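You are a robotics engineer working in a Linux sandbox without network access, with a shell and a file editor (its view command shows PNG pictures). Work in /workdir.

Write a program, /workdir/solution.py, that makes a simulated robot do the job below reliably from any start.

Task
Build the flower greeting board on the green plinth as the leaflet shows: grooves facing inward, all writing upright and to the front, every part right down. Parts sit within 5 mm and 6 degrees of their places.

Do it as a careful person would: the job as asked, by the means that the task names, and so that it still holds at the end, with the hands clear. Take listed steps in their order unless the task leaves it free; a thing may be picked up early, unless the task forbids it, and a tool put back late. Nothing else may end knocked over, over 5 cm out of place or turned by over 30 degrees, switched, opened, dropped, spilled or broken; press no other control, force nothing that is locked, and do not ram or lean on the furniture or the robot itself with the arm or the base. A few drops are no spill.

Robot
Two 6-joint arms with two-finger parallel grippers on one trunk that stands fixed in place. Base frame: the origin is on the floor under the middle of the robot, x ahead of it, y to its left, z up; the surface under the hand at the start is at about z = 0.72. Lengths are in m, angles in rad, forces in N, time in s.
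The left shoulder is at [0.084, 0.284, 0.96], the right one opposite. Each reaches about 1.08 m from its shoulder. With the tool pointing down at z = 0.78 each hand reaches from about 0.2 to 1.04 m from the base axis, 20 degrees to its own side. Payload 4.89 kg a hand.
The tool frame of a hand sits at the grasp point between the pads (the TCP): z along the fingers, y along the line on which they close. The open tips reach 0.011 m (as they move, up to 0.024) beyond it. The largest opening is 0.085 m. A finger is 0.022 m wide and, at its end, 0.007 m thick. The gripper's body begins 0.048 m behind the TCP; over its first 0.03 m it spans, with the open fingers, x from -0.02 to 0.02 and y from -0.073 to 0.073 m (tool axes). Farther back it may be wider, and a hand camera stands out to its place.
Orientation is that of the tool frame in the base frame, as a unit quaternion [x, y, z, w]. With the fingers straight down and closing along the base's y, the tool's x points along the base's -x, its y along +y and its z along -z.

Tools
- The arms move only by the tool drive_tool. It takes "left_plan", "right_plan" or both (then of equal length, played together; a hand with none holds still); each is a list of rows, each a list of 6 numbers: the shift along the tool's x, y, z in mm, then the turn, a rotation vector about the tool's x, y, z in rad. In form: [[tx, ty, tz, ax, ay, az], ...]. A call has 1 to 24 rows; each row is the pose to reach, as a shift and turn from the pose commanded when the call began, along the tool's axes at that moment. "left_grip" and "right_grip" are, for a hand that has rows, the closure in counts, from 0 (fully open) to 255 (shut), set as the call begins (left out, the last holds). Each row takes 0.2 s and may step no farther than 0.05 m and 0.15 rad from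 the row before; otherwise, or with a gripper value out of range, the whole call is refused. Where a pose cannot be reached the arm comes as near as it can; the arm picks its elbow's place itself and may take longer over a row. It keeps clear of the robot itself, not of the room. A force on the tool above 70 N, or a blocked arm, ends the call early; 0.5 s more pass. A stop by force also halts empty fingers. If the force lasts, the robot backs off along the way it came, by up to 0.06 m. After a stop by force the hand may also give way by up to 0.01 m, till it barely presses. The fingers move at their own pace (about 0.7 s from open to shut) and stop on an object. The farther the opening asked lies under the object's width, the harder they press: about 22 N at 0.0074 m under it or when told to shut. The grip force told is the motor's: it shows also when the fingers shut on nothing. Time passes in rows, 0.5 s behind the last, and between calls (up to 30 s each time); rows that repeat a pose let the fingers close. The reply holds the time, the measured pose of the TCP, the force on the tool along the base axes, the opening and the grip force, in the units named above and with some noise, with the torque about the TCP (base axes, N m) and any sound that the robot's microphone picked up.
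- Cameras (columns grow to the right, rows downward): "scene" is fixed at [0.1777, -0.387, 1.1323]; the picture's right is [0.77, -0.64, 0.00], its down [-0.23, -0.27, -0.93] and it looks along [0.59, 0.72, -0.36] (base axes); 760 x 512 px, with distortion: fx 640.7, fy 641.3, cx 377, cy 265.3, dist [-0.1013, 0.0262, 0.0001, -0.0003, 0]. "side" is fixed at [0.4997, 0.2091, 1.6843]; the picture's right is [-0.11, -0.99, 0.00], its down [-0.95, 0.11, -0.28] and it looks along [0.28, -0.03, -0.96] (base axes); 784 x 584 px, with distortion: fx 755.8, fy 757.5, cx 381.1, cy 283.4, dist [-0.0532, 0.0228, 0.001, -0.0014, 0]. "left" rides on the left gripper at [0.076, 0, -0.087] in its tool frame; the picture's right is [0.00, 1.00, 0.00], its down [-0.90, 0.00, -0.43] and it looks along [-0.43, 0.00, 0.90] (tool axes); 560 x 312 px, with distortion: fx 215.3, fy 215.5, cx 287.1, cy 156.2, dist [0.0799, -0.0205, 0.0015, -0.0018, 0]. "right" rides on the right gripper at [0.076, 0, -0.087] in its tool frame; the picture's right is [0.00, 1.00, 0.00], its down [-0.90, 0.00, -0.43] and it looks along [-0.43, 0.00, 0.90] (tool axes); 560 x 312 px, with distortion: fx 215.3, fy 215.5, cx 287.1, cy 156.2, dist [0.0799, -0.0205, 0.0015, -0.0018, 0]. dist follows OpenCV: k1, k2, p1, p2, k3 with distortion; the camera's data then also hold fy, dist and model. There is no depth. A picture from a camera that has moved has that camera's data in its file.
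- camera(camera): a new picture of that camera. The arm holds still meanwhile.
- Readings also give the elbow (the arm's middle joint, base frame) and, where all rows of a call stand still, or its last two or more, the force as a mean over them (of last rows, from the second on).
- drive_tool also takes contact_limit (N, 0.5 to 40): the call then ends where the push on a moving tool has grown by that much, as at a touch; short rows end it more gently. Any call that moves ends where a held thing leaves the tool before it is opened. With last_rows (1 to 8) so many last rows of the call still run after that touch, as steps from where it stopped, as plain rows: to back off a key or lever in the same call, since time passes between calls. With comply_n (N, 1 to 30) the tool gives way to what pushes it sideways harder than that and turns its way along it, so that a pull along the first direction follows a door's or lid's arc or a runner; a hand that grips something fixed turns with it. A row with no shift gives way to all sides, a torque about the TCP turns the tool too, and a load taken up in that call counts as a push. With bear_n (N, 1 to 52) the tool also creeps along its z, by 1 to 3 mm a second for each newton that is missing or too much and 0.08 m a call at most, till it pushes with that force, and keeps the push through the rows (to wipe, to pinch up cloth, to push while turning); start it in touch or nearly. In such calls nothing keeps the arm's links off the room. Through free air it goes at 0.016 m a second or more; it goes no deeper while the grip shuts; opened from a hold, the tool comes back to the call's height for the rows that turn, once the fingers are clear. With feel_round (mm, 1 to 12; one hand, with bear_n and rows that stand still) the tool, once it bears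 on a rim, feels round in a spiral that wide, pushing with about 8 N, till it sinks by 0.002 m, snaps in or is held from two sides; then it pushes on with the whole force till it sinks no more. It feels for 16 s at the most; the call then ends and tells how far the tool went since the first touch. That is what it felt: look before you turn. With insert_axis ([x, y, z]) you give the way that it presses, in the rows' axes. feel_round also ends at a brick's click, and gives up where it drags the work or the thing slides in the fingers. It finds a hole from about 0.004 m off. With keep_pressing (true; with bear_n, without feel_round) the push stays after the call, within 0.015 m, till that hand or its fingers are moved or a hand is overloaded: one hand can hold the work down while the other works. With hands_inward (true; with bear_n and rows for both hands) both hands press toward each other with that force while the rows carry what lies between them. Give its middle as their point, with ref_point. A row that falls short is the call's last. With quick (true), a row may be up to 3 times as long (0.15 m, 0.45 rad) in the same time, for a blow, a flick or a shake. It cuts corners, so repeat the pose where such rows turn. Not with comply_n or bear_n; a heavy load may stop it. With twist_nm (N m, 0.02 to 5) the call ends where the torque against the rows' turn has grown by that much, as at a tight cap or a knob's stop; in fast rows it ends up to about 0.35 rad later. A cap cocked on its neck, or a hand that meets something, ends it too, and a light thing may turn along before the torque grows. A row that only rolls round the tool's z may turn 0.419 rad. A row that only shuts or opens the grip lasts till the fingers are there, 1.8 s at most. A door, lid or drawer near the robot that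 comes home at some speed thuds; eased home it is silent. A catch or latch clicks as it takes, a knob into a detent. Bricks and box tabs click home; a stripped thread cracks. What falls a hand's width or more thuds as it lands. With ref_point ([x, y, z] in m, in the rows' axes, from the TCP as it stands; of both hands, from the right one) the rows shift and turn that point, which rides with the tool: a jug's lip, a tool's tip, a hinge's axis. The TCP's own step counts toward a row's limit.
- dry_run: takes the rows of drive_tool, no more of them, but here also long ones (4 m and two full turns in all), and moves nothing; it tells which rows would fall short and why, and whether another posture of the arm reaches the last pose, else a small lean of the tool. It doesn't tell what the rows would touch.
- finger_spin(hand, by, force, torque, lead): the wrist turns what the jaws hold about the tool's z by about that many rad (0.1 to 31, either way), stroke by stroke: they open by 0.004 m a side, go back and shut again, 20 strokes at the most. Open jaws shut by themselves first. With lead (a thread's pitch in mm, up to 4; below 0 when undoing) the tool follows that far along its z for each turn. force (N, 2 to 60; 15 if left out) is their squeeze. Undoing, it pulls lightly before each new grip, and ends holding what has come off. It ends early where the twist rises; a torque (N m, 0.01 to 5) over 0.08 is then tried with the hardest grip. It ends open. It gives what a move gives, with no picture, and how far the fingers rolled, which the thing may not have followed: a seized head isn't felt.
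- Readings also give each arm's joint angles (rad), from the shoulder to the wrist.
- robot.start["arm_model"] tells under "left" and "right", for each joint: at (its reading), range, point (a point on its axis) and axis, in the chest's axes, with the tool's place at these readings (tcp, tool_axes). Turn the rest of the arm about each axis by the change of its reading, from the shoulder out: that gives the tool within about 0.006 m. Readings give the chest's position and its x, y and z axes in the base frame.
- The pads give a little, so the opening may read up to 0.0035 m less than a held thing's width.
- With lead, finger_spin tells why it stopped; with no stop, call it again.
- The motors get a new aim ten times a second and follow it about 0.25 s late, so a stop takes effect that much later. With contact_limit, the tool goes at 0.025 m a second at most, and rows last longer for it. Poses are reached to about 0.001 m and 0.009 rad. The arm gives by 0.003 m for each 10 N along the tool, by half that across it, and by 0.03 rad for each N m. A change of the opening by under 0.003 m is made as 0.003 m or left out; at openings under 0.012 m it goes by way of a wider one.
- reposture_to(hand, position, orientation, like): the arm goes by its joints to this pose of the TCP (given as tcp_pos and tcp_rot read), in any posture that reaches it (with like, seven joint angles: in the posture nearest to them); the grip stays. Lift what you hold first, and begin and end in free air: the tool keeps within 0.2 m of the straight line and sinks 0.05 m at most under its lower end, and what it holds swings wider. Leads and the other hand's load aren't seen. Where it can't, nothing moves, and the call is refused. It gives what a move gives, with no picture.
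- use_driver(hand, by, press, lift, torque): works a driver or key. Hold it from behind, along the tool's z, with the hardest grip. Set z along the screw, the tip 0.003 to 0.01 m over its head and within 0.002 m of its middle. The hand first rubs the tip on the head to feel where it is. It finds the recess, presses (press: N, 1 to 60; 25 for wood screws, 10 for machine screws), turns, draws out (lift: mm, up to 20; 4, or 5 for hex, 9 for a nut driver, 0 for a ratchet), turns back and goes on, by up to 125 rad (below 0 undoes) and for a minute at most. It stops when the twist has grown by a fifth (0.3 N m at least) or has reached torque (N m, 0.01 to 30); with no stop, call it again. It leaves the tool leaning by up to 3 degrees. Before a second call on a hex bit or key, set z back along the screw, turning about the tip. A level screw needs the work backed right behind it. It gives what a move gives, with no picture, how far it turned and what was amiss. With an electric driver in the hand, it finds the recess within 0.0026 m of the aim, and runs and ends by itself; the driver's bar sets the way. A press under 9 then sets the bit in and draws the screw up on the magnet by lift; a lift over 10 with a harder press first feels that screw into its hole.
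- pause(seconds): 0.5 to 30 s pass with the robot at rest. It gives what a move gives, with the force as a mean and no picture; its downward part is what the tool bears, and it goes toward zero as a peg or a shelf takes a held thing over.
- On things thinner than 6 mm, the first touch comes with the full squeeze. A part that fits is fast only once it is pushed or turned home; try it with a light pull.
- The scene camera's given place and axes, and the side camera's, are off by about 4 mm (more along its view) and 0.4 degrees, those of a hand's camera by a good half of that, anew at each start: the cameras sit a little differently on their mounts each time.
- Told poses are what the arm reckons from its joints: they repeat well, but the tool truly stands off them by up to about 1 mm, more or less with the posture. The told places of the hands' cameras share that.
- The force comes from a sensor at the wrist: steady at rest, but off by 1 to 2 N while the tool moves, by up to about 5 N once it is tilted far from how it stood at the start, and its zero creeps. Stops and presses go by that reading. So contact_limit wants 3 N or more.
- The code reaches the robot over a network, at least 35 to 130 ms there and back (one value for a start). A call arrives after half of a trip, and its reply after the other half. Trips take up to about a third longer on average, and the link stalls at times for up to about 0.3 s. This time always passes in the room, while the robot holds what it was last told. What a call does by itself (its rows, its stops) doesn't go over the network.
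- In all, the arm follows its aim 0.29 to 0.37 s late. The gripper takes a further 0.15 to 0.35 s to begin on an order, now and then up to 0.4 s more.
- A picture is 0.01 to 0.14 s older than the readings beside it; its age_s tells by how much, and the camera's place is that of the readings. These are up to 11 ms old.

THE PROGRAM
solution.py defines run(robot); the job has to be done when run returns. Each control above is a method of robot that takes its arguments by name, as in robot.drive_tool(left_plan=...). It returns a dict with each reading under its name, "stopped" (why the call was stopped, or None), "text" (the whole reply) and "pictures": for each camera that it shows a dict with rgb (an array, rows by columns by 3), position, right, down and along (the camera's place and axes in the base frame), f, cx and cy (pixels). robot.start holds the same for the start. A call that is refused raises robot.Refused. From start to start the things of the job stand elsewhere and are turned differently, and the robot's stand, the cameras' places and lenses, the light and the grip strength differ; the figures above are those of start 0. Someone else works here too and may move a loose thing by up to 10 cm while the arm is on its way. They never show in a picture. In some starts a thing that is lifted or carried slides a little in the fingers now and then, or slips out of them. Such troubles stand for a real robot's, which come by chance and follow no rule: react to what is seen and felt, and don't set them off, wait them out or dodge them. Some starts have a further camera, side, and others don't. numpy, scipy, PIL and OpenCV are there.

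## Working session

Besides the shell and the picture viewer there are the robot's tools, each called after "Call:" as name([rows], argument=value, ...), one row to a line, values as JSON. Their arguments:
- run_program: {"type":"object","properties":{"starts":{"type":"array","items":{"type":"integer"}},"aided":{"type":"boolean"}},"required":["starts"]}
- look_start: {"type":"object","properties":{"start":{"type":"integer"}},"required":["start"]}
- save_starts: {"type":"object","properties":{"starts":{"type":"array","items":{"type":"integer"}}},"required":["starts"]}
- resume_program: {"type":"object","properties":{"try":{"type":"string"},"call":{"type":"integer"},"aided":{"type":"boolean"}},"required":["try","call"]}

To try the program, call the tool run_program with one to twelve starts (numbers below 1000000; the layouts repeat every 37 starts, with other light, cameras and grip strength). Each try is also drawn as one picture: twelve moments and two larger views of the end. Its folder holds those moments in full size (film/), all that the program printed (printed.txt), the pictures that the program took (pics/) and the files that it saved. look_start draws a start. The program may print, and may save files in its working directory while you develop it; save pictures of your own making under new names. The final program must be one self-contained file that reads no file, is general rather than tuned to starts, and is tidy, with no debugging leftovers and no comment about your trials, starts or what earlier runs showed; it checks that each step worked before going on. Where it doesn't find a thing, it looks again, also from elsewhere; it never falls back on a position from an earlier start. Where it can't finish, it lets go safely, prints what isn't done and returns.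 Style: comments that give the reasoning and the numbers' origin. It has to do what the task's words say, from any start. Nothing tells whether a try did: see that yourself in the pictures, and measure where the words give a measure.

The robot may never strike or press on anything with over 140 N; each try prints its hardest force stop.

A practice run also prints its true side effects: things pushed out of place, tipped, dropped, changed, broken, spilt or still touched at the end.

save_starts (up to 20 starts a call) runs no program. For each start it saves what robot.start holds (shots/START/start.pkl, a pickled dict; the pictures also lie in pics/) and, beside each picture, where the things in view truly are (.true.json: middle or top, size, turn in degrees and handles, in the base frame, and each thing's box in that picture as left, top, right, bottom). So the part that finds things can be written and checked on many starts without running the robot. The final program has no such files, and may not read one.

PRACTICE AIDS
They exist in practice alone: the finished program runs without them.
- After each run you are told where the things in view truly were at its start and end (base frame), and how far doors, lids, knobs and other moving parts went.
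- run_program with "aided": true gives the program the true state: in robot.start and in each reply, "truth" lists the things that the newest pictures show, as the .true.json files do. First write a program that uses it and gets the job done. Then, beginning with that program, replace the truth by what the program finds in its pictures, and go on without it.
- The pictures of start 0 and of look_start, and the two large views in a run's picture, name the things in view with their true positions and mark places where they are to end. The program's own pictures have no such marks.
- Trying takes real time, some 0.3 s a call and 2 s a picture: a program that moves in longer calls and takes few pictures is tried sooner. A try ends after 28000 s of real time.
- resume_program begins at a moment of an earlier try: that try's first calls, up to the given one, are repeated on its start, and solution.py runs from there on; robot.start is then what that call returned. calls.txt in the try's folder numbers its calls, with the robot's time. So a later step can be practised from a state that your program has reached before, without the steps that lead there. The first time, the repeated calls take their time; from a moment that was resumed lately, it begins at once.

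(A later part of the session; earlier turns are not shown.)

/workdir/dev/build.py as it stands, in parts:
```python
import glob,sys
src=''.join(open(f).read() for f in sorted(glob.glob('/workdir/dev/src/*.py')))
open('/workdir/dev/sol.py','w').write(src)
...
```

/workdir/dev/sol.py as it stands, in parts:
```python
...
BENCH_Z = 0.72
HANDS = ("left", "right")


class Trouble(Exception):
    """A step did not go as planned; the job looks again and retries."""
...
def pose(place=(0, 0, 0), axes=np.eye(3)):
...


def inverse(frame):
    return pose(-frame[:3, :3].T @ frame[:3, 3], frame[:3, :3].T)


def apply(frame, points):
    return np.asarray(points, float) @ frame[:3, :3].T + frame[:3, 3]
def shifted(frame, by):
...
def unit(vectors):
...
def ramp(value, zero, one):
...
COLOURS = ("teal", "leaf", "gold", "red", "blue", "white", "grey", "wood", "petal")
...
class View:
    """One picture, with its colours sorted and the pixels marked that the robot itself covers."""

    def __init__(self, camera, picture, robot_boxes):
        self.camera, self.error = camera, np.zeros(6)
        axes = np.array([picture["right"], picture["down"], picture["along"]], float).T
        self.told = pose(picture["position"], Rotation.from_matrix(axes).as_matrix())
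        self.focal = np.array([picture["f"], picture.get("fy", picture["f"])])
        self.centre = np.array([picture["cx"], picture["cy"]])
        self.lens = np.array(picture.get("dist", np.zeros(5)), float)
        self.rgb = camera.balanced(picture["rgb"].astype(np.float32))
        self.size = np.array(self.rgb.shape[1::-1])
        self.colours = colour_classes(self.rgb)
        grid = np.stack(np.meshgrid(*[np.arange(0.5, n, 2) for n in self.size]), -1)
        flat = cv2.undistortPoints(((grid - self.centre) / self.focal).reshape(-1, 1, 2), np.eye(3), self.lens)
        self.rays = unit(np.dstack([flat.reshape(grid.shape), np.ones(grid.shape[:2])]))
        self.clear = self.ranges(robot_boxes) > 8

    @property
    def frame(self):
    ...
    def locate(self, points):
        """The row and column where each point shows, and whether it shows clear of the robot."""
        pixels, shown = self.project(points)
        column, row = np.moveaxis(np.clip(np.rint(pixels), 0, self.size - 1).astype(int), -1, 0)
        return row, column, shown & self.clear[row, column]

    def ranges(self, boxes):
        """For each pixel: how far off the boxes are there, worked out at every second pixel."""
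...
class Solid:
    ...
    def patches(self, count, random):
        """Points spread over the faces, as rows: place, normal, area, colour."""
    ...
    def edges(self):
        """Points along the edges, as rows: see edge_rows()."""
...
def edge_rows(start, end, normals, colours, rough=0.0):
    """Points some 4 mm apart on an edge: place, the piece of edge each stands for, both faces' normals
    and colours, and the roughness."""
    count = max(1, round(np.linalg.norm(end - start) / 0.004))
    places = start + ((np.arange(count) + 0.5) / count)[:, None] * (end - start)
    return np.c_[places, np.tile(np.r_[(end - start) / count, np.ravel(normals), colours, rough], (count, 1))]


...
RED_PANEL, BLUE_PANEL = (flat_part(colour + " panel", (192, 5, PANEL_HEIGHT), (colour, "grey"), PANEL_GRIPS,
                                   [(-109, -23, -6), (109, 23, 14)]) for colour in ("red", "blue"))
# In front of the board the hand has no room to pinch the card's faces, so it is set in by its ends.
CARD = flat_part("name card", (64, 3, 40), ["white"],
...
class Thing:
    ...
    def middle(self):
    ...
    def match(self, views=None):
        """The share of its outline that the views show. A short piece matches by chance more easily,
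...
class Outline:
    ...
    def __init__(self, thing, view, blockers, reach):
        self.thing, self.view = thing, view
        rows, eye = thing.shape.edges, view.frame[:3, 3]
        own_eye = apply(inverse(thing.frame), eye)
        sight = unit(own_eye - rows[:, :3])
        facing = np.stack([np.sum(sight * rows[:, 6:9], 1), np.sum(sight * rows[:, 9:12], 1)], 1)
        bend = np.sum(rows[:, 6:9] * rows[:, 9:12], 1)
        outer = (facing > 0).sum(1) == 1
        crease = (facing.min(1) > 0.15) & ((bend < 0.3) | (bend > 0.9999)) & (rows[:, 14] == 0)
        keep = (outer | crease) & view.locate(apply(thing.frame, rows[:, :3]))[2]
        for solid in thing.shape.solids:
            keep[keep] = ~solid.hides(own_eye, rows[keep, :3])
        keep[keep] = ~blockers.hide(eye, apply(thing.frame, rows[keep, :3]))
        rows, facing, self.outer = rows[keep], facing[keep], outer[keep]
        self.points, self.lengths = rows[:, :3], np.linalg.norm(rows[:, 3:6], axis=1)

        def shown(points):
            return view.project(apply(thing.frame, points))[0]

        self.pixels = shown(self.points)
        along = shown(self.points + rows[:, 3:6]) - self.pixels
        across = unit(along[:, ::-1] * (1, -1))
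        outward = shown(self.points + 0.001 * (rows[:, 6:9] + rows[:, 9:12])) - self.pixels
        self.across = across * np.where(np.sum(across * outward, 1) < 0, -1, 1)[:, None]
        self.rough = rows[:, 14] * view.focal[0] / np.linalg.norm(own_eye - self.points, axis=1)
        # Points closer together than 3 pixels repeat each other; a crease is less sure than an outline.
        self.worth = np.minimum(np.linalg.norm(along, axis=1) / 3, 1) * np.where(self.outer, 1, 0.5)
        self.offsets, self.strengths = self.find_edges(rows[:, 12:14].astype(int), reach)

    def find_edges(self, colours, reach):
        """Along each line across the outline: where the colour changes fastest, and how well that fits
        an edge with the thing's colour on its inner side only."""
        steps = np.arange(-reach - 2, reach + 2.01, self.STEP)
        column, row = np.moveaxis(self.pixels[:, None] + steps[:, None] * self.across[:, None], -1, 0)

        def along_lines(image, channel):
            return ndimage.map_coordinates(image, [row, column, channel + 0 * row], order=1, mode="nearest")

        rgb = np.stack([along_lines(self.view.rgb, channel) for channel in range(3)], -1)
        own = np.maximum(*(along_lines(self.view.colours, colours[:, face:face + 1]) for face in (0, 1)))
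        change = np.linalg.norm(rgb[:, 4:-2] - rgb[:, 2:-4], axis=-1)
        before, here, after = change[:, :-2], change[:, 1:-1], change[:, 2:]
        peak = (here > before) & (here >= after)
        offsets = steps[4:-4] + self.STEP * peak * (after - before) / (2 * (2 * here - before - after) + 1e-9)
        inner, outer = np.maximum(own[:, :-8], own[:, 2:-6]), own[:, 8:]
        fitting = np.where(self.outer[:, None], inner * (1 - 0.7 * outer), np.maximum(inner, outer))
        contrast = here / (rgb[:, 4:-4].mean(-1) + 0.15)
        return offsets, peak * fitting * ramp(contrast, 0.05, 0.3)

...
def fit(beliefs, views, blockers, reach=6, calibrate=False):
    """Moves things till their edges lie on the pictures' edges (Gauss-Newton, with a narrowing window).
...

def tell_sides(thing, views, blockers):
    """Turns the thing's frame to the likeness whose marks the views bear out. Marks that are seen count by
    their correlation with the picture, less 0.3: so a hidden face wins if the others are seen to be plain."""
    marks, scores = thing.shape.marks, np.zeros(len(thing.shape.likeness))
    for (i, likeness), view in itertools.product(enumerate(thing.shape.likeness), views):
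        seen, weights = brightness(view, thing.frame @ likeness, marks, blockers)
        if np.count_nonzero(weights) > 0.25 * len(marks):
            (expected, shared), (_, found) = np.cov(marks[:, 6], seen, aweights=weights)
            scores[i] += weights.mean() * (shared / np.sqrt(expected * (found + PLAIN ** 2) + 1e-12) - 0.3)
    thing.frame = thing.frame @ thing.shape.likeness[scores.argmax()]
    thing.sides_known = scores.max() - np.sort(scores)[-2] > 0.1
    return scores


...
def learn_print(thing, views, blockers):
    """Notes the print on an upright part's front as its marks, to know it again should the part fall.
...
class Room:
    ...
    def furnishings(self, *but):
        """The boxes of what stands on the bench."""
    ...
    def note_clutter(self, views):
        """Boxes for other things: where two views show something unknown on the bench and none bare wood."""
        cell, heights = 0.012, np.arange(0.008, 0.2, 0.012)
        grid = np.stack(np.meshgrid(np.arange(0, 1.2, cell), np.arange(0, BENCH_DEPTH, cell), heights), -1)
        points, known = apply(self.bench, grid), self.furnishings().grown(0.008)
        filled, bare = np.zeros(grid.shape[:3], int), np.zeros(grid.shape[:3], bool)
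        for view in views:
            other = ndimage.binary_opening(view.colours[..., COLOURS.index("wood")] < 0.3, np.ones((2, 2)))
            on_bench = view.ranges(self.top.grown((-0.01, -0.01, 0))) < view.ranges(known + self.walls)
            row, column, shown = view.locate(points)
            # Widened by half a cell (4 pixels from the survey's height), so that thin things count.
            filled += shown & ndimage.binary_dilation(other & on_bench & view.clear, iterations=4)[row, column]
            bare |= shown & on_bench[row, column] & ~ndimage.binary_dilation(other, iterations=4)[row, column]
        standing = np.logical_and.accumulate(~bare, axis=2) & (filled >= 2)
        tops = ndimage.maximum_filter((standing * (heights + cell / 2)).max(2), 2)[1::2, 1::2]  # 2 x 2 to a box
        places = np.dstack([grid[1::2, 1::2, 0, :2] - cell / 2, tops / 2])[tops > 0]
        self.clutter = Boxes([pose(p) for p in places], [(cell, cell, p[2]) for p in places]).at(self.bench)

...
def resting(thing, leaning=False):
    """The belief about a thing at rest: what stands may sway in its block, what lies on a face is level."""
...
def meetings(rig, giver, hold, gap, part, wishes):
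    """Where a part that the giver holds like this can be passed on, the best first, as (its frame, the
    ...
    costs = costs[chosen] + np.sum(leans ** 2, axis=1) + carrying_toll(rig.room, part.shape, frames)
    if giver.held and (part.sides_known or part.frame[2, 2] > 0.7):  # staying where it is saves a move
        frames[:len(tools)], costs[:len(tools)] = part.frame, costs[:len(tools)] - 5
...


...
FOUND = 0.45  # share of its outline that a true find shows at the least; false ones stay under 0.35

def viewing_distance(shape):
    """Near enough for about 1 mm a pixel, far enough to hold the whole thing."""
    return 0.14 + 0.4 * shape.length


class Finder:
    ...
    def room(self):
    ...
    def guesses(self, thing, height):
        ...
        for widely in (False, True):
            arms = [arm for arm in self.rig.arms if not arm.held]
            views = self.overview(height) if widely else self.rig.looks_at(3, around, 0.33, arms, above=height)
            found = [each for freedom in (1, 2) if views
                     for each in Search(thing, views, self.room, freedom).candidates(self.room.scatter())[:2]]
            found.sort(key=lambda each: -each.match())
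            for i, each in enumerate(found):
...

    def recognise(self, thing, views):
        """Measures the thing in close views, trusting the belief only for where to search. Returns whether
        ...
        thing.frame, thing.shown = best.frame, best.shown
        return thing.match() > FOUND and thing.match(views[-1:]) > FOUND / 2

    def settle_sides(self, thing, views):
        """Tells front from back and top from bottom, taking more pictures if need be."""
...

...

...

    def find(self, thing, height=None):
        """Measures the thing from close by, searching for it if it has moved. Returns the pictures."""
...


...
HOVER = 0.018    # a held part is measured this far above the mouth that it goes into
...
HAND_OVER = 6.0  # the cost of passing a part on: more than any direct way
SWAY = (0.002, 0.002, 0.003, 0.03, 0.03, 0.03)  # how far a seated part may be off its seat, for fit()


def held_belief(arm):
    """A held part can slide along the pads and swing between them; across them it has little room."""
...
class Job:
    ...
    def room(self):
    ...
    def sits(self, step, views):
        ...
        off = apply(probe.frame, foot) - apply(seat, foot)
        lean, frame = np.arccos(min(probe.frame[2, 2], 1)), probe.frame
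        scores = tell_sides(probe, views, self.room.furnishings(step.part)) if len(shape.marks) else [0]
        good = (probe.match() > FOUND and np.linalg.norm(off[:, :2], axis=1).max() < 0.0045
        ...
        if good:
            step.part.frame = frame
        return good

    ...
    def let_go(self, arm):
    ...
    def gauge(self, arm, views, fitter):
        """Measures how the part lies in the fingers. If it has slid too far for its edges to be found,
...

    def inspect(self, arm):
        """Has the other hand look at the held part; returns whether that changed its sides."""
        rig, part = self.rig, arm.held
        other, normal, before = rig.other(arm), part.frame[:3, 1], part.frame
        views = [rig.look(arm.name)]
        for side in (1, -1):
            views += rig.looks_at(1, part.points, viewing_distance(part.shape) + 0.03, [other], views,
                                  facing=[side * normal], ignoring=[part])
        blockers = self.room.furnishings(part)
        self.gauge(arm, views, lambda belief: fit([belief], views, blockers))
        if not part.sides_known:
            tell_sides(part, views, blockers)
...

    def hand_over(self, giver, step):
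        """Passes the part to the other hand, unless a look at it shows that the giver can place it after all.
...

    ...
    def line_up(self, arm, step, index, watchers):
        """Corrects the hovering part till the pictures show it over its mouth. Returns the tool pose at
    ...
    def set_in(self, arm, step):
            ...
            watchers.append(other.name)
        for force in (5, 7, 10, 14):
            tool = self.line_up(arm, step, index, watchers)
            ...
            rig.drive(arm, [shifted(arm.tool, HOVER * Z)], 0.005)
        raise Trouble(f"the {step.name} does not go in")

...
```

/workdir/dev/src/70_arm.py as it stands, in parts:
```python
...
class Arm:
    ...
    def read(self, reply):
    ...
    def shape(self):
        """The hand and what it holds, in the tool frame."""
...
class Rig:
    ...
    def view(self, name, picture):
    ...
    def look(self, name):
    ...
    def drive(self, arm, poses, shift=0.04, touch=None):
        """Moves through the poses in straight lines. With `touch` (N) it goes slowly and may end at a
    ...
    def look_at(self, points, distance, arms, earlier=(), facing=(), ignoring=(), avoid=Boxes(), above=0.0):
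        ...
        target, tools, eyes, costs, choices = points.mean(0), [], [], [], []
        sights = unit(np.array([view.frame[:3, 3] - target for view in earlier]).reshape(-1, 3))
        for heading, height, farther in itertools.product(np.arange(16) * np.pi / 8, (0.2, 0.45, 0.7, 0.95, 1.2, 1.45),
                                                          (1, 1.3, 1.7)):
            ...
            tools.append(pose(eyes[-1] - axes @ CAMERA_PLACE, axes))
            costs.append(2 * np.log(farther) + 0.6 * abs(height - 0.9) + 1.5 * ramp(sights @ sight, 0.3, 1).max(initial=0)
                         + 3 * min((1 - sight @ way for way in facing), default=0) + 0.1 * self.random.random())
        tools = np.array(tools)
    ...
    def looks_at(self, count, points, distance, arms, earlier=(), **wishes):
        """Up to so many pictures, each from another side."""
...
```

View /workdir/v.png

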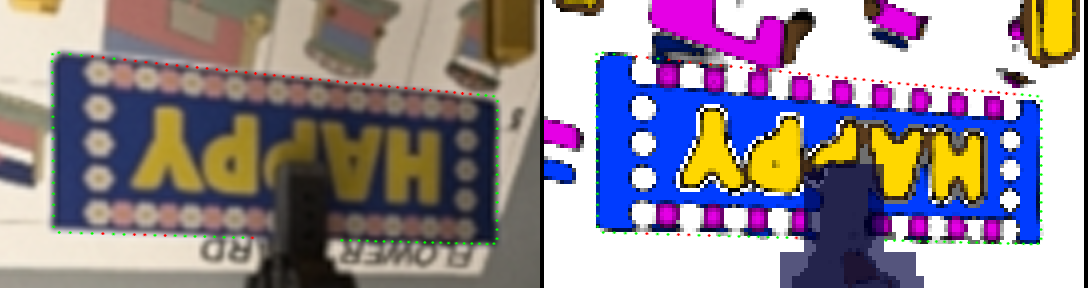

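```bash
cd /workdir && cat > dev/ed.py <<'EOF'
def sub(f,*pairs):
    p='/workdir/dev/src/'+f+'.py' if '/' not in f else f; s=open(p).read()
    for a,b in zip(pairs[::2],pairs[1::2]):
        assert s.count(a)==1,(f,s.count(a),a[:70]); s=s.replace(a,b)
    open(p,'w').write(s)
def between(f,start,end,new):
    p='/workdir/dev/src/'+f+'.py'; s=open(p).read(); a=s.index(start); b=s.index(end,a+1) if end else len(s)
    open(p,'w').write(s[:a]+new+s[b:])
EOF
cd dev && python - <<'EOF'
from ed import *
sub('10_base','''def inverse(frame):
    return pose(-frame[:3, :3].T @ frame[:3, 3], frame[:3, :3].T)


''','',"HANDS = (\"left\", \"right\")\n","HANDS = (\"left\", \"right\")\ninverse = np.linalg.inv\n")
sub('30_view',"        self.clear = self.ranges(robot_boxes) > 8\n","        self.robot_ranges = self.ranges(robot_boxes)\n",
'''        """The row and column where each point shows, and whether it shows clear of the robot."""''','''        """The row and column where each point shows, and whether it shows well before any part of the robot."""''',
"        return row, column, shown & self.clear[row, column]","        ranges = np.linalg.norm(points - self.told[:3, 3], axis=-1)\n        return row, column, shown & (ranges < self.robot_ranges[row, column] - 0.04)",
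"with its colours sorted and the pixels marked that the robot itself covers","with its colours sorted and the robot's own place in it worked out")
sub('60_room',"other & on_bench & view.clear","other & on_bench & (view.robot_ranges > 8)")
sub('40_shapes','''    return np.c_[places, np.tile(np.r_[(end - start) / count, np.ravel(normals), colours, rough], (count, 1))]''',
'''    return np.c_[places, np.tile(np.r_[(end - start) / count, np.ravel(normals), rough, colours, colours[0]], (count, 1))]''',
'''the piece of edge each stands for, both faces' normals
    and colours, and the roughness."""''','''the piece of edge each stands for, both faces' normals,
    the roughness, both faces' colours, and a further colour that may show there."""''',
'''# In front of the board''','''for panel in (RED_PANEL, BLUE_PANEL):  # a border of flowers, 12 mm wide, runs along the front's long edges
    panel.edges[panel.edges[:, 3] != 0, 15] = COLOURS.index("petal")
    panel.patches = panel.patches[(panel.patches[:, 4] > -0.9) | (abs(panel.patches[:, 2] - panel.middle[2]) < 0.02)]
# In front of the board''')
sub('50_fit',"(rows[:, 14] == 0)","(rows[:, 12] == 0)","self.rough = rows[:, 14]","self.rough = rows[:, 12]","rows[:, 12:14].astype(int)","rows[:, 13:16].astype(int)",
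"own = np.maximum(*(along_lines(self.view.colours, colours[:, face:face + 1]) for face in (0, 1)))","own = np.max([along_lines(self.view.colours, colour[:, None]) for colour in colours.T], axis=0)",
'''    thing.frame = thing.frame @ thing.shape.likeness[scores.argmax()]
    thing.sides_known = scores.max() - np.sort(scores)[-2] > 0.1
    return scores
''','''    return scores
''',
'''def tell_sides(thing, views, blockers):
    """Turns the thing's frame to the likeness whose marks the views bear out. Marks that are seen count by
    their correlation with the picture, less 0.3: so a hidden face wins if the others are seen to be plain."""''',
'''def side_scores(thing, views, blockers):
    """How well the views bear out the marks of each of the thing's likenesses. Marks that are seen count by
    their correlation with the picture, less 0.3: so a hidden face wins if the others are seen to be plain."""''')
sub('70_arm','''        sights = unit(np.array([view.frame[:3, 3] - target for view in earlier]).reshape(-1, 3))
''','''        bearings = np.array([np.arctan2(*(target - view.frame[:3, 3])[1::-1]) for view in earlier])
''','''            costs.append(2 * np.log(farther) + 0.6 * abs(height - 0.9) + 1.5 * ramp(sights @ sight, 0.3, 1).max(initial=0)
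''','''            # From the opposite side, an upright edge shows the same as before; from across, most that is new.
            sameness = np.cos(bearings - heading) ** 2 * np.where(np.cos(bearings - heading) > 0, 1.5, 0.8)
            costs.append(2 * np.log(farther) + abs(height - 0.8) + sameness.sum()
''')
sub('80_grasp',"if giver.held and (part.sides_known or part.frame[2, 2] > 0.7):","if giver.held and part.sides_known:")
between('85_find','    def settle_sides(','    def find(','''    def look_closely(self, thing, count, earlier=(), facing=()):
        return self.rig.looks_at(count, thing.points, viewing_distance(thing.shape),
                                 [arm for arm in self.rig.arms if not arm.held], earlier, facing=facing, ignoring=[thing])

    def tell_sides(self, thing, views, belief):
        """Turns the thing's frame to its true likeness. While several are in doubt, the faces that would
        bear their marks are looked at; the pictures are added to the views."""
        blockers = self.room.furnishings(thing)
        for looks_left in (2, 1, 0):
            scores, frames = side_scores(thing, views, blockers), thing.frame @ thing.shape.likeness
            thing.frame, in_doubt = frames[scores.argmax()], frames[scores > scores.max() - 0.15]
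            thing.sides_known = len(in_doubt) == 1
            normals = [normal for normal in in_doubt[:, :3, :3] @ thing.shape.marks[0, 3:6] if normal[2] > -0.5]
            if thing.sides_known or not normals or not looks_left:
                return
            views += self.look_closely(thing, 1, facing=normals)
            fit([belief()], views, blockers)

    def read_print(self, thing, views):
        """For a printed part at first sight: the kit holds it upright, most likely facing out."""
        blockers = self.room.furnishings(thing)
        turns = sorted(thing.frame @ thing.shape.likeness,
                       key=lambda frame: -3 * frame[2, 2] - frame[:3, 1] @ self.room.bench[:3, 1])
        for thing.frame in turns[:2]:
            views += self.look_closely(thing, 1, facing=[-thing.frame[:3, 1]])
            fit([resting(thing)], views, blockers)
            if learn_print(thing, views, blockers):
                return
        thing.frame, thing.sides_known = turns[0], True

''')
sub('85_find','''            arms = [arm for arm in self.rig.arms if not arm.held]
            views = self.rig.looks_at(2, thing.points, viewing_distance(thing.shape), arms, ignoring=[thing])
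            if views and self.recognise(thing, views):
                self.settle_sides(thing, views)
''','''            views = self.look_closely(thing, 3)
            if views and self.recognise(thing, views):
                if len(thing.shape.marks):
                    self.tell_sides(thing, views, lambda: (thing, thing.frame, SWAY))
                elif len(thing.shape.likeness) > 1:
                    self.read_print(thing, views)
''',"return thing.match() > FOUND and thing.match(views[-1:]) > FOUND / 2","return thing.match() > FOUND and all(found > FOUND / 2 * due - 5 for found, due in thing.shown.values())",
'''

def viewing_distance''','''SWAY = (0.002, 0.002, 0.003, 0.03, 0.03, 0.03)  # for fit(): how far a part may be off once it was measured


def viewing_distance''')
sub('90_job',"SWAY = (0.002, 0.002, 0.003, 0.03, 0.03, 0.03)  # how far a seated part may be off its seat, for fit()\n","",
'''        lean, frame = np.arccos(min(probe.frame[2, 2], 1)), probe.frame
        scores = tell_sides(probe''','''        lean = np.arccos(min(probe.frame[2, 2], 1))
        scores = side_scores(probe''',"step.part.frame = frame\n","step.part.frame = probe.frame\n")
between('90_job','    def inspect(','    def hand_over(','''    def inspect(self, arm):
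        """Has the other hand look at the held part."""
        part = arm.held
        views = [self.rig.look(arm.name)] + self.finder.look_closely(part, 2)
        self.gauge(arm, views, lambda belief: fit([belief], views, self.room.furnishings(part)))
        if not part.sides_known:
            self.rig.arms[0].read
            self.finder.tell_sides(part, views, lambda: held_belief(arm))
            arm.hold = inverse(arm.tool) @ part.frame

''')
sub('90_job',"            self.rig.arms[0].read\n","")
between('90_job','        for force in (5, 7, 10, 14):','        raise Trouble(f"the {step.name} does not go in")','''        for force in (5, 7, 10, 14):  # a light touch first: what is out of line gets pushed about in the fingers
            tool = self.line_up(arm, step, index, watchers)
            if tool is None:
                return None
            if not rig.drive(arm, [shifted(tool, (step.depth - 0.006) * Z)], 0.002, touch=force):
                rig.drive(arm, [shifted(tool, -0.002 * Z)], 0.004, touch=2 * force)  # 2 mm too low presses with 7 N
            if arm.tool[2, 3] < tool[2, 3] + 0.005:
                self.let_go(arm)
                return watchers
            rig.drive(arm, [shifted(tool, (step.depth + HOVER) * Z)], 0.005)
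''')
EOF
grep -n "self.held.frame" src/70_arm.py
```

```text
45:            self.held.frame = self.tool @ self.hold
```

```bash
cd /workdir; wc -l dev/src/*.py; cat dev/src/10_base.py dev/src/20_arm_shape.py
```

```text
   175 dev/src/10_base.py
    95 dev/src/20_arm_shape.py
   107 dev/src/30_view.py
   186 dev/src/40_shapes.py
   166 dev/src/50_fit.py
   213 dev/src/60_room.py
   268 dev/src/70_arm.py
   106 dev/src/80_grasp.py
   127 dev/src/85_find.py
   403 dev/src/90_job.py
  1846 total
"""Builds the flower greeting board in the leaflet's order: posts, red panel, blue panel, crown,
posies, name card.

Each part goes through the same loop: find it by colour, measure it by fitting its outline, plan a
grasp that suits both the picking and the placing, carry it, let the other hand's camera check how it
lies in the fingers, lower it by feel, and look that it sits. A part that has fallen is searched for in
any pose and, where one grasp cannot right it, passed from hand to hand.

Lengths are in m and angles in rad. A pose is a 4 x 4 matrix in the base frame.
"""
import contextlib
import functools
import itertools

import cv2
import numpy as np
from scipy import ndimage
from scipy.linalg import block_diag
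from scipy.sparse.csgraph import dijkstra
from scipy.spatial import ConvexHull
from scipy.spatial.transform import Rotation

X, Y, Z = np.eye(3)
BENCH_Z = 0.72
HANDS = ("left", "right")
inverse = np.linalg.inv


class Trouble(Exception):
    """A step did not go as planned; the job looks again and retries."""


class PlinthMoved(Trouble):
    """The plinth has to be found anew."""


# ---------------------------------------------------------------------------------------- geometry

def turn(axis, angle):
    return Rotation.from_rotvec(np.asarray(axis, float) * angle).as_matrix()


def pose(place=(0, 0, 0), axes=np.eye(3)):
    result = np.eye(4)
    result[:3, :3], result[:3, 3] = axes, place
    return result


def apply(frame, points):
    return np.asarray(points, float) @ frame[:3, :3].T + frame[:3, 3]


def shifted(frame, by):
    return pose(frame[:3, 3] + by, frame[:3, :3])


def nudged(frame, step):
    """The frame shifted by step[:3] and turned by step[3:], both in its own axes."""
    return frame @ pose(step[:3], Rotation.from_rotvec(step[3:]).as_matrix())


def difference(first, second):
    """The step with which nudged() takes the first frame to the second."""
    relative = inverse(first) @ second
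    return np.r_[relative[:3, 3], Rotation.from_matrix(relative[:3, :3]).as_rotvec()]


def apart(first, second):
    """Distance and angle between two frames."""
    step = difference(first, second)
    return np.linalg.norm(step[:3]), np.linalg.norm(step[3:])


def between(first, second, shares):
    """Frames at these shares of the straight way from one frame to another."""
    step, shares = difference(first, second), np.asarray(shares, float)[:, None]
    frames = np.tile(np.eye(4), (len(shares), 1, 1))
    frames[:, :3, :3] = Rotation.from_rotvec(shares * step[3:]).as_matrix()
    frames[:, :3, 3] = shares * step[:3]
    return first @ frames


def unit(vectors):
    return vectors / np.maximum(np.linalg.norm(vectors, axis=-1, keepdims=True), 1e-12)


def wrap(angle):
    return (angle + np.pi) % (2 * np.pi) - np.pi


class Boxes:
    """A set of oriented boxes: their frames and half sizes."""

    def __init__(self, frames=(), halves=()):
        self.frames = np.array(frames, float).reshape(-1, 4, 4)
        self.halves = np.array(halves, float).reshape(-1, 3)

    @classmethod
    def spanning(cls, *corner_pairs):
        """Boxes along the axes, each given by two opposite corners in mm."""
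        pairs = np.array(corner_pairs, float) / 1000
        return cls([pose((a + b) / 2) for a, b in pairs], [abs(b - a) / 2 for a, b in pairs])

    def __add__(self, other):
        return Boxes(np.r_[self.frames, other.frames], np.r_[self.halves, other.halves])

    def at(self, frame):
        return Boxes(frame @ self.frames, self.halves)

    def grown(self, by):
        return Boxes(self.frames, self.halves + by)

    @property
    def highest(self):
        return (self.frames[:, 2, 3] + np.sum(abs(self.frames[:, 2, :3]) * self.halves, axis=1)).max(initial=0)

    def near(self, points, radius):
        """Those boxes that may come within the radius of the points."""
        low, high = points.reshape(-1, 3).min(0, initial=9) - radius, points.reshape(-1, 3).max(0, initial=-9) + radius
        middles, spans = self.frames[:, :3, 3], np.einsum("bij,bj->bi", abs(self.frames[:, :3, :3]), self.halves)
        close = np.all((middles + spans > low) & (middles - spans < high), axis=1)
        return Boxes(self.frames[close], self.halves[close])

    def local(self, points):
        """Points (..., 3) in each box's own axes: (..., box, 3)."""
        axes = self.frames[:, :3, :3]
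        return np.tensordot(points, axes, (-1, 1)) - np.einsum("bi,bij->bj", self.frames[:, :3, 3], axes)

    def distance(self, points):
        """Each point's distance to the nearest box, below 0 inside."""
        over = np.abs(self.local(points)) - self.halves
        each = np.linalg.norm(np.maximum(over, 0), axis=-1) + np.minimum(over.max(-1), 0)
        return each.min(-1, initial=1.0)

    def entry(self, eye, ways):
        """How far each unit way leads from the eye till it meets a box (slab test); 9 m if it meets none."""
        ranges = np.full(len(ways), 9.0)
        for frame, half in zip(self.frames, self.halves):
            offset = frame[:3, 3] - eye
            along = ways @ offset
            near = np.flatnonzero(offset @ offset - np.maximum(along, 0) ** 2 < half @ half)
            start, way = -offset @ frame[:3, :3], ways[near] @ frame[:3, :3] + 1e-12
            first, second = (-half - start) / way, (half - start) / way
            enter, leave = np.minimum(first, second).max(1), np.maximum(first, second).min(1)
            ranges[near] = np.where((enter < leave) & (leave > 0), np.minimum(ranges[near], enter), ranges[near])
        return ranges

    def hide(self, eye, points):
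        return self.entry(eye, unit(points - eye)) < np.linalg.norm(points - eye, axis=1)

    def gaps(self, frames, others):
        """For each frame: how far these boxes, carried by it, stay from the others.

        The widest gap along the 15 separating axes of a pair, which never overstates the distance.
        Pairs that are far apart anyway are left out, so gaps are told up to 0.03 m only.
        """
        if len(frames) > 100:  # in portions, to spare memory
            return np.concatenate([self.gaps(half, others) for half in np.array_split(frames, 2)])
        result = np.full(len(frames), 0.03)
        mine = frames[:, None] @ self.frames
        others = others.near(mine[..., :3, 3], np.linalg.norm(self.halves, axis=1).max() + 0.03)
        over = np.maximum(np.abs(others.local(mine[..., :3, 3])) - others.halves, 0)
        near = np.linalg.norm(over, axis=-1) - np.linalg.norm(self.halves, axis=1)[:, None] < 0.03
        n, i, j = np.nonzero(near)
        a, b = mine[n, i], others.frames[j]
        axes_a, axes_b = a[:, :3, :3].swapaxes(1, 2), b[:, :3, :3].swapaxes(1, 2)
        crossed = np.cross(axes_a[:, :, None], axes_b[:, None]).reshape(-1, 9, 3)
        axes = np.concatenate([axes_a, axes_b, unit(crossed)], axis=1)
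        gap = (np.abs(axes @ (a[:, :3, 3:] - b[:, :3, 3:]))
               - np.abs(axes @ a[:, :3, :3]) @ self.halves[i][..., None]
               - np.abs(axes @ b[:, :3, :3]) @ others.halves[j][..., None])[..., 0]
        gap[:, 6:][np.linalg.norm(crossed, axis=-1) < 1e-6] = -1
        np.minimum.at(result, n, gap.max(1))
        return result


# ------------------------------------------------------------------------------- the robot's shape

FULL_GAP = 0.085
CAMERA_PLACE = np.array([0.076, 0, -0.087])  # in the tool frame, from the robot's data
CAMERA_PITCH = np.arcsin(0.43)               # the camera looks this far in from the tool's z
# The platform between the shoulders and its mast, measured from above.
TRUNK = Boxes.spanning([(-120, -560, 0), (185, 560, 800)], [(-120, -40, 800), (-40, 40, 1600)])


def tip_reach(gap):
    """How far the finger tips stand beyond the TCP: they swing on 57 mm links, 24 mm when shut."""
    return 0.024 - 0.057 + np.sqrt(0.057 ** 2 - (gap / 2 - 0.006) ** 2)


def finger_boxes(gap):
    """Pads, finger backs, knuckle links and palm at this opening, measured with the other hand's camera."""
    half, tip, share = 500 * gap, 1000 * tip_reach(gap), gap / FULL_GAP
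    knuckle = np.array([0, 56 + 10 * share, -62 - 24 * share])
    finger = np.array([0, half + 21 + 6 * share, tip - 46])
    boxes = Boxes.spanning([(-19, -42, -100), (19, 42, -75)], [(-19, -22, -75), (19, 22, -46)])
    for side in (1, -1):
        flip = np.array([1, side, 1])
        boxes += Boxes.spanning(flip * [(-11, half, tip - 38), (11, half + 7.5, tip)],
                                flip * [(-8, half, tip - 38), (8, half + 13, tip - 6)],
                                flip * [(-18, half + 1, tip - 52), (18, half + 22, tip - 36)])
        inner = (np.array([0, 13, -80]), np.array([0, half + 9, tip - 45]), 20)
        for start, end, width in ((knuckle, finger, 16), inner):
            way = flip * (end - start)
            frame = pose(flip * (start + end) / 2000, turn(X, np.arctan2(-way[1], way[2])))
            boxes += Boxes([frame], [np.array([width, 8, np.linalg.norm(way) / 2 + 7]) / 1000])
    return boxes


def hand_boxes(gap):
    """The fingers with the camera, its bracket and the plug box on the other side."""
    mount = turn(Y, -CAMERA_PITCH)
    return (finger_boxes(gap) + Boxes.spanning([(-58, -20, -121), (-30, 20, -80)])
            + Boxes([pose((0.0835, 0, -0.099), mount), pose((0.055, 0, -0.112), mount)],
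                    [(0.015, 0.016, 0.015), (0.022, 0.008, 0.007)]))


class Linkage:
    """Closed-form kinematics of one arm in its elbow-up posture, with lengths from its arm_model."""

    # Balls that cover the links: (from point, to point, how many, radius). Points as in solve().
    LINKS = ((0, 1, 7, 0.062), (1, 2, 2, 0.066), (2, 3, 8, 0.048), (4, 5, 4, 0.046),
             (5, 6, 3, 0.044), (7, 8, 7, 0.041))
    RADII = np.concatenate([[radius] * count for _, _, count, radius in LINKS])

    def __init__(self, model, chest):
        points, across = np.array(model["point"]) + chest, np.array(model["axis"][1])
        self.base = points[0]
        self.offsets = (points - self.base) @ across
        flat = points - np.outer(self.offsets, across)
        self.upper, self.fore = np.linalg.norm(flat[3] - flat[1]), np.linalg.norm(flat[4] - flat[3])
        last_axis = np.array(model["axis"][6])
        self.wrist = np.linalg.norm(np.cross(points[6] - points[5], last_axis))
        self.tool = abs((np.array(model["tcp"]) + chest - points[5]) @ last_axis)
        self.roll_limit = model["range"][6][1]

    def solve(self, tools):
        """For tool poses: whether each is in easy reach, the last joint's angle, and the balls' centres."""
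        along, side = tools[:, :3, 2], self.offsets[5]
        centre = tools[:, :3, 3] - self.tool * along
        reach = centre - self.base
        radius = np.maximum(np.hypot(reach[:, 0], reach[:, 1]), abs(side))
        heading = np.arctan2(reach[:, 1], reach[:, 0]) - np.arcsin(side / radius)
        ahead = np.stack([np.cos(heading), np.sin(heading), 0 * heading], 1)
        across = np.cross(Z, ahead)
        bend = np.cross(along, across)
        fifth = unit(bend)
        wrist = centre - self.wrist * fifth
        out, up = np.sum((wrist - self.base) * ahead, 1), wrist[:, 2] - self.base[2]
        cosine = (out ** 2 + up ** 2 - self.upper ** 2 - self.fore ** 2) / (2 * self.upper * self.fore)
        knee = np.arccos(np.clip(cosine, -1, 1))
        lean = np.arctan2(out, up) - np.arctan2(self.fore * np.sin(knee),
                                                self.upper + self.fore * np.cos(knee))
        elbow = self.base + self.upper * (np.sin(lean)[:, None] * ahead + np.cos(lean)[:, None] * Z)
        roll = np.arctan2(np.sum(fifth * tools[:, :3, 1], 1), -np.sum(fifth * tools[:, :3, 0], 1))
        # Margins: the elbow neither stretched nor folded, the wrist away from its singular posture
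        # and not turned back on itself, the last joint short of its stop.
        good = ((knee > 0.3) & (knee < 2.7) & (lean > -1.3) & (radius > 0.19)
                & (np.linalg.norm(bend, axis=1) > 0.35) & (np.sum(fifth * ahead, 1) > -0.3)
                & (np.abs(roll) < self.roll_limit - 0.12))
        inner, outer = self.offsets[1] * across, self.offsets[3] * across
        forearm_end = wrist - side * across + outer
        points = (self.base + inner, elbow + inner, elbow + outer, forearm_end,
                  forearm_end, wrist - 0.012 * fifth, centre + 0.005 * fifth,
                  centre - 0.012 * along, tools[:, :3, 3] - 0.125 * along)
        balls = [points[a] + share * (points[b] - points[a])
                 for a, b, count, _ in self.LINKS for share in np.linspace(0, 1, count)]
        # The body ends flat at 0.1 m behind the TCP; the last ball also covers its rim.
        return good, roll, np.stack(balls, 1)
```

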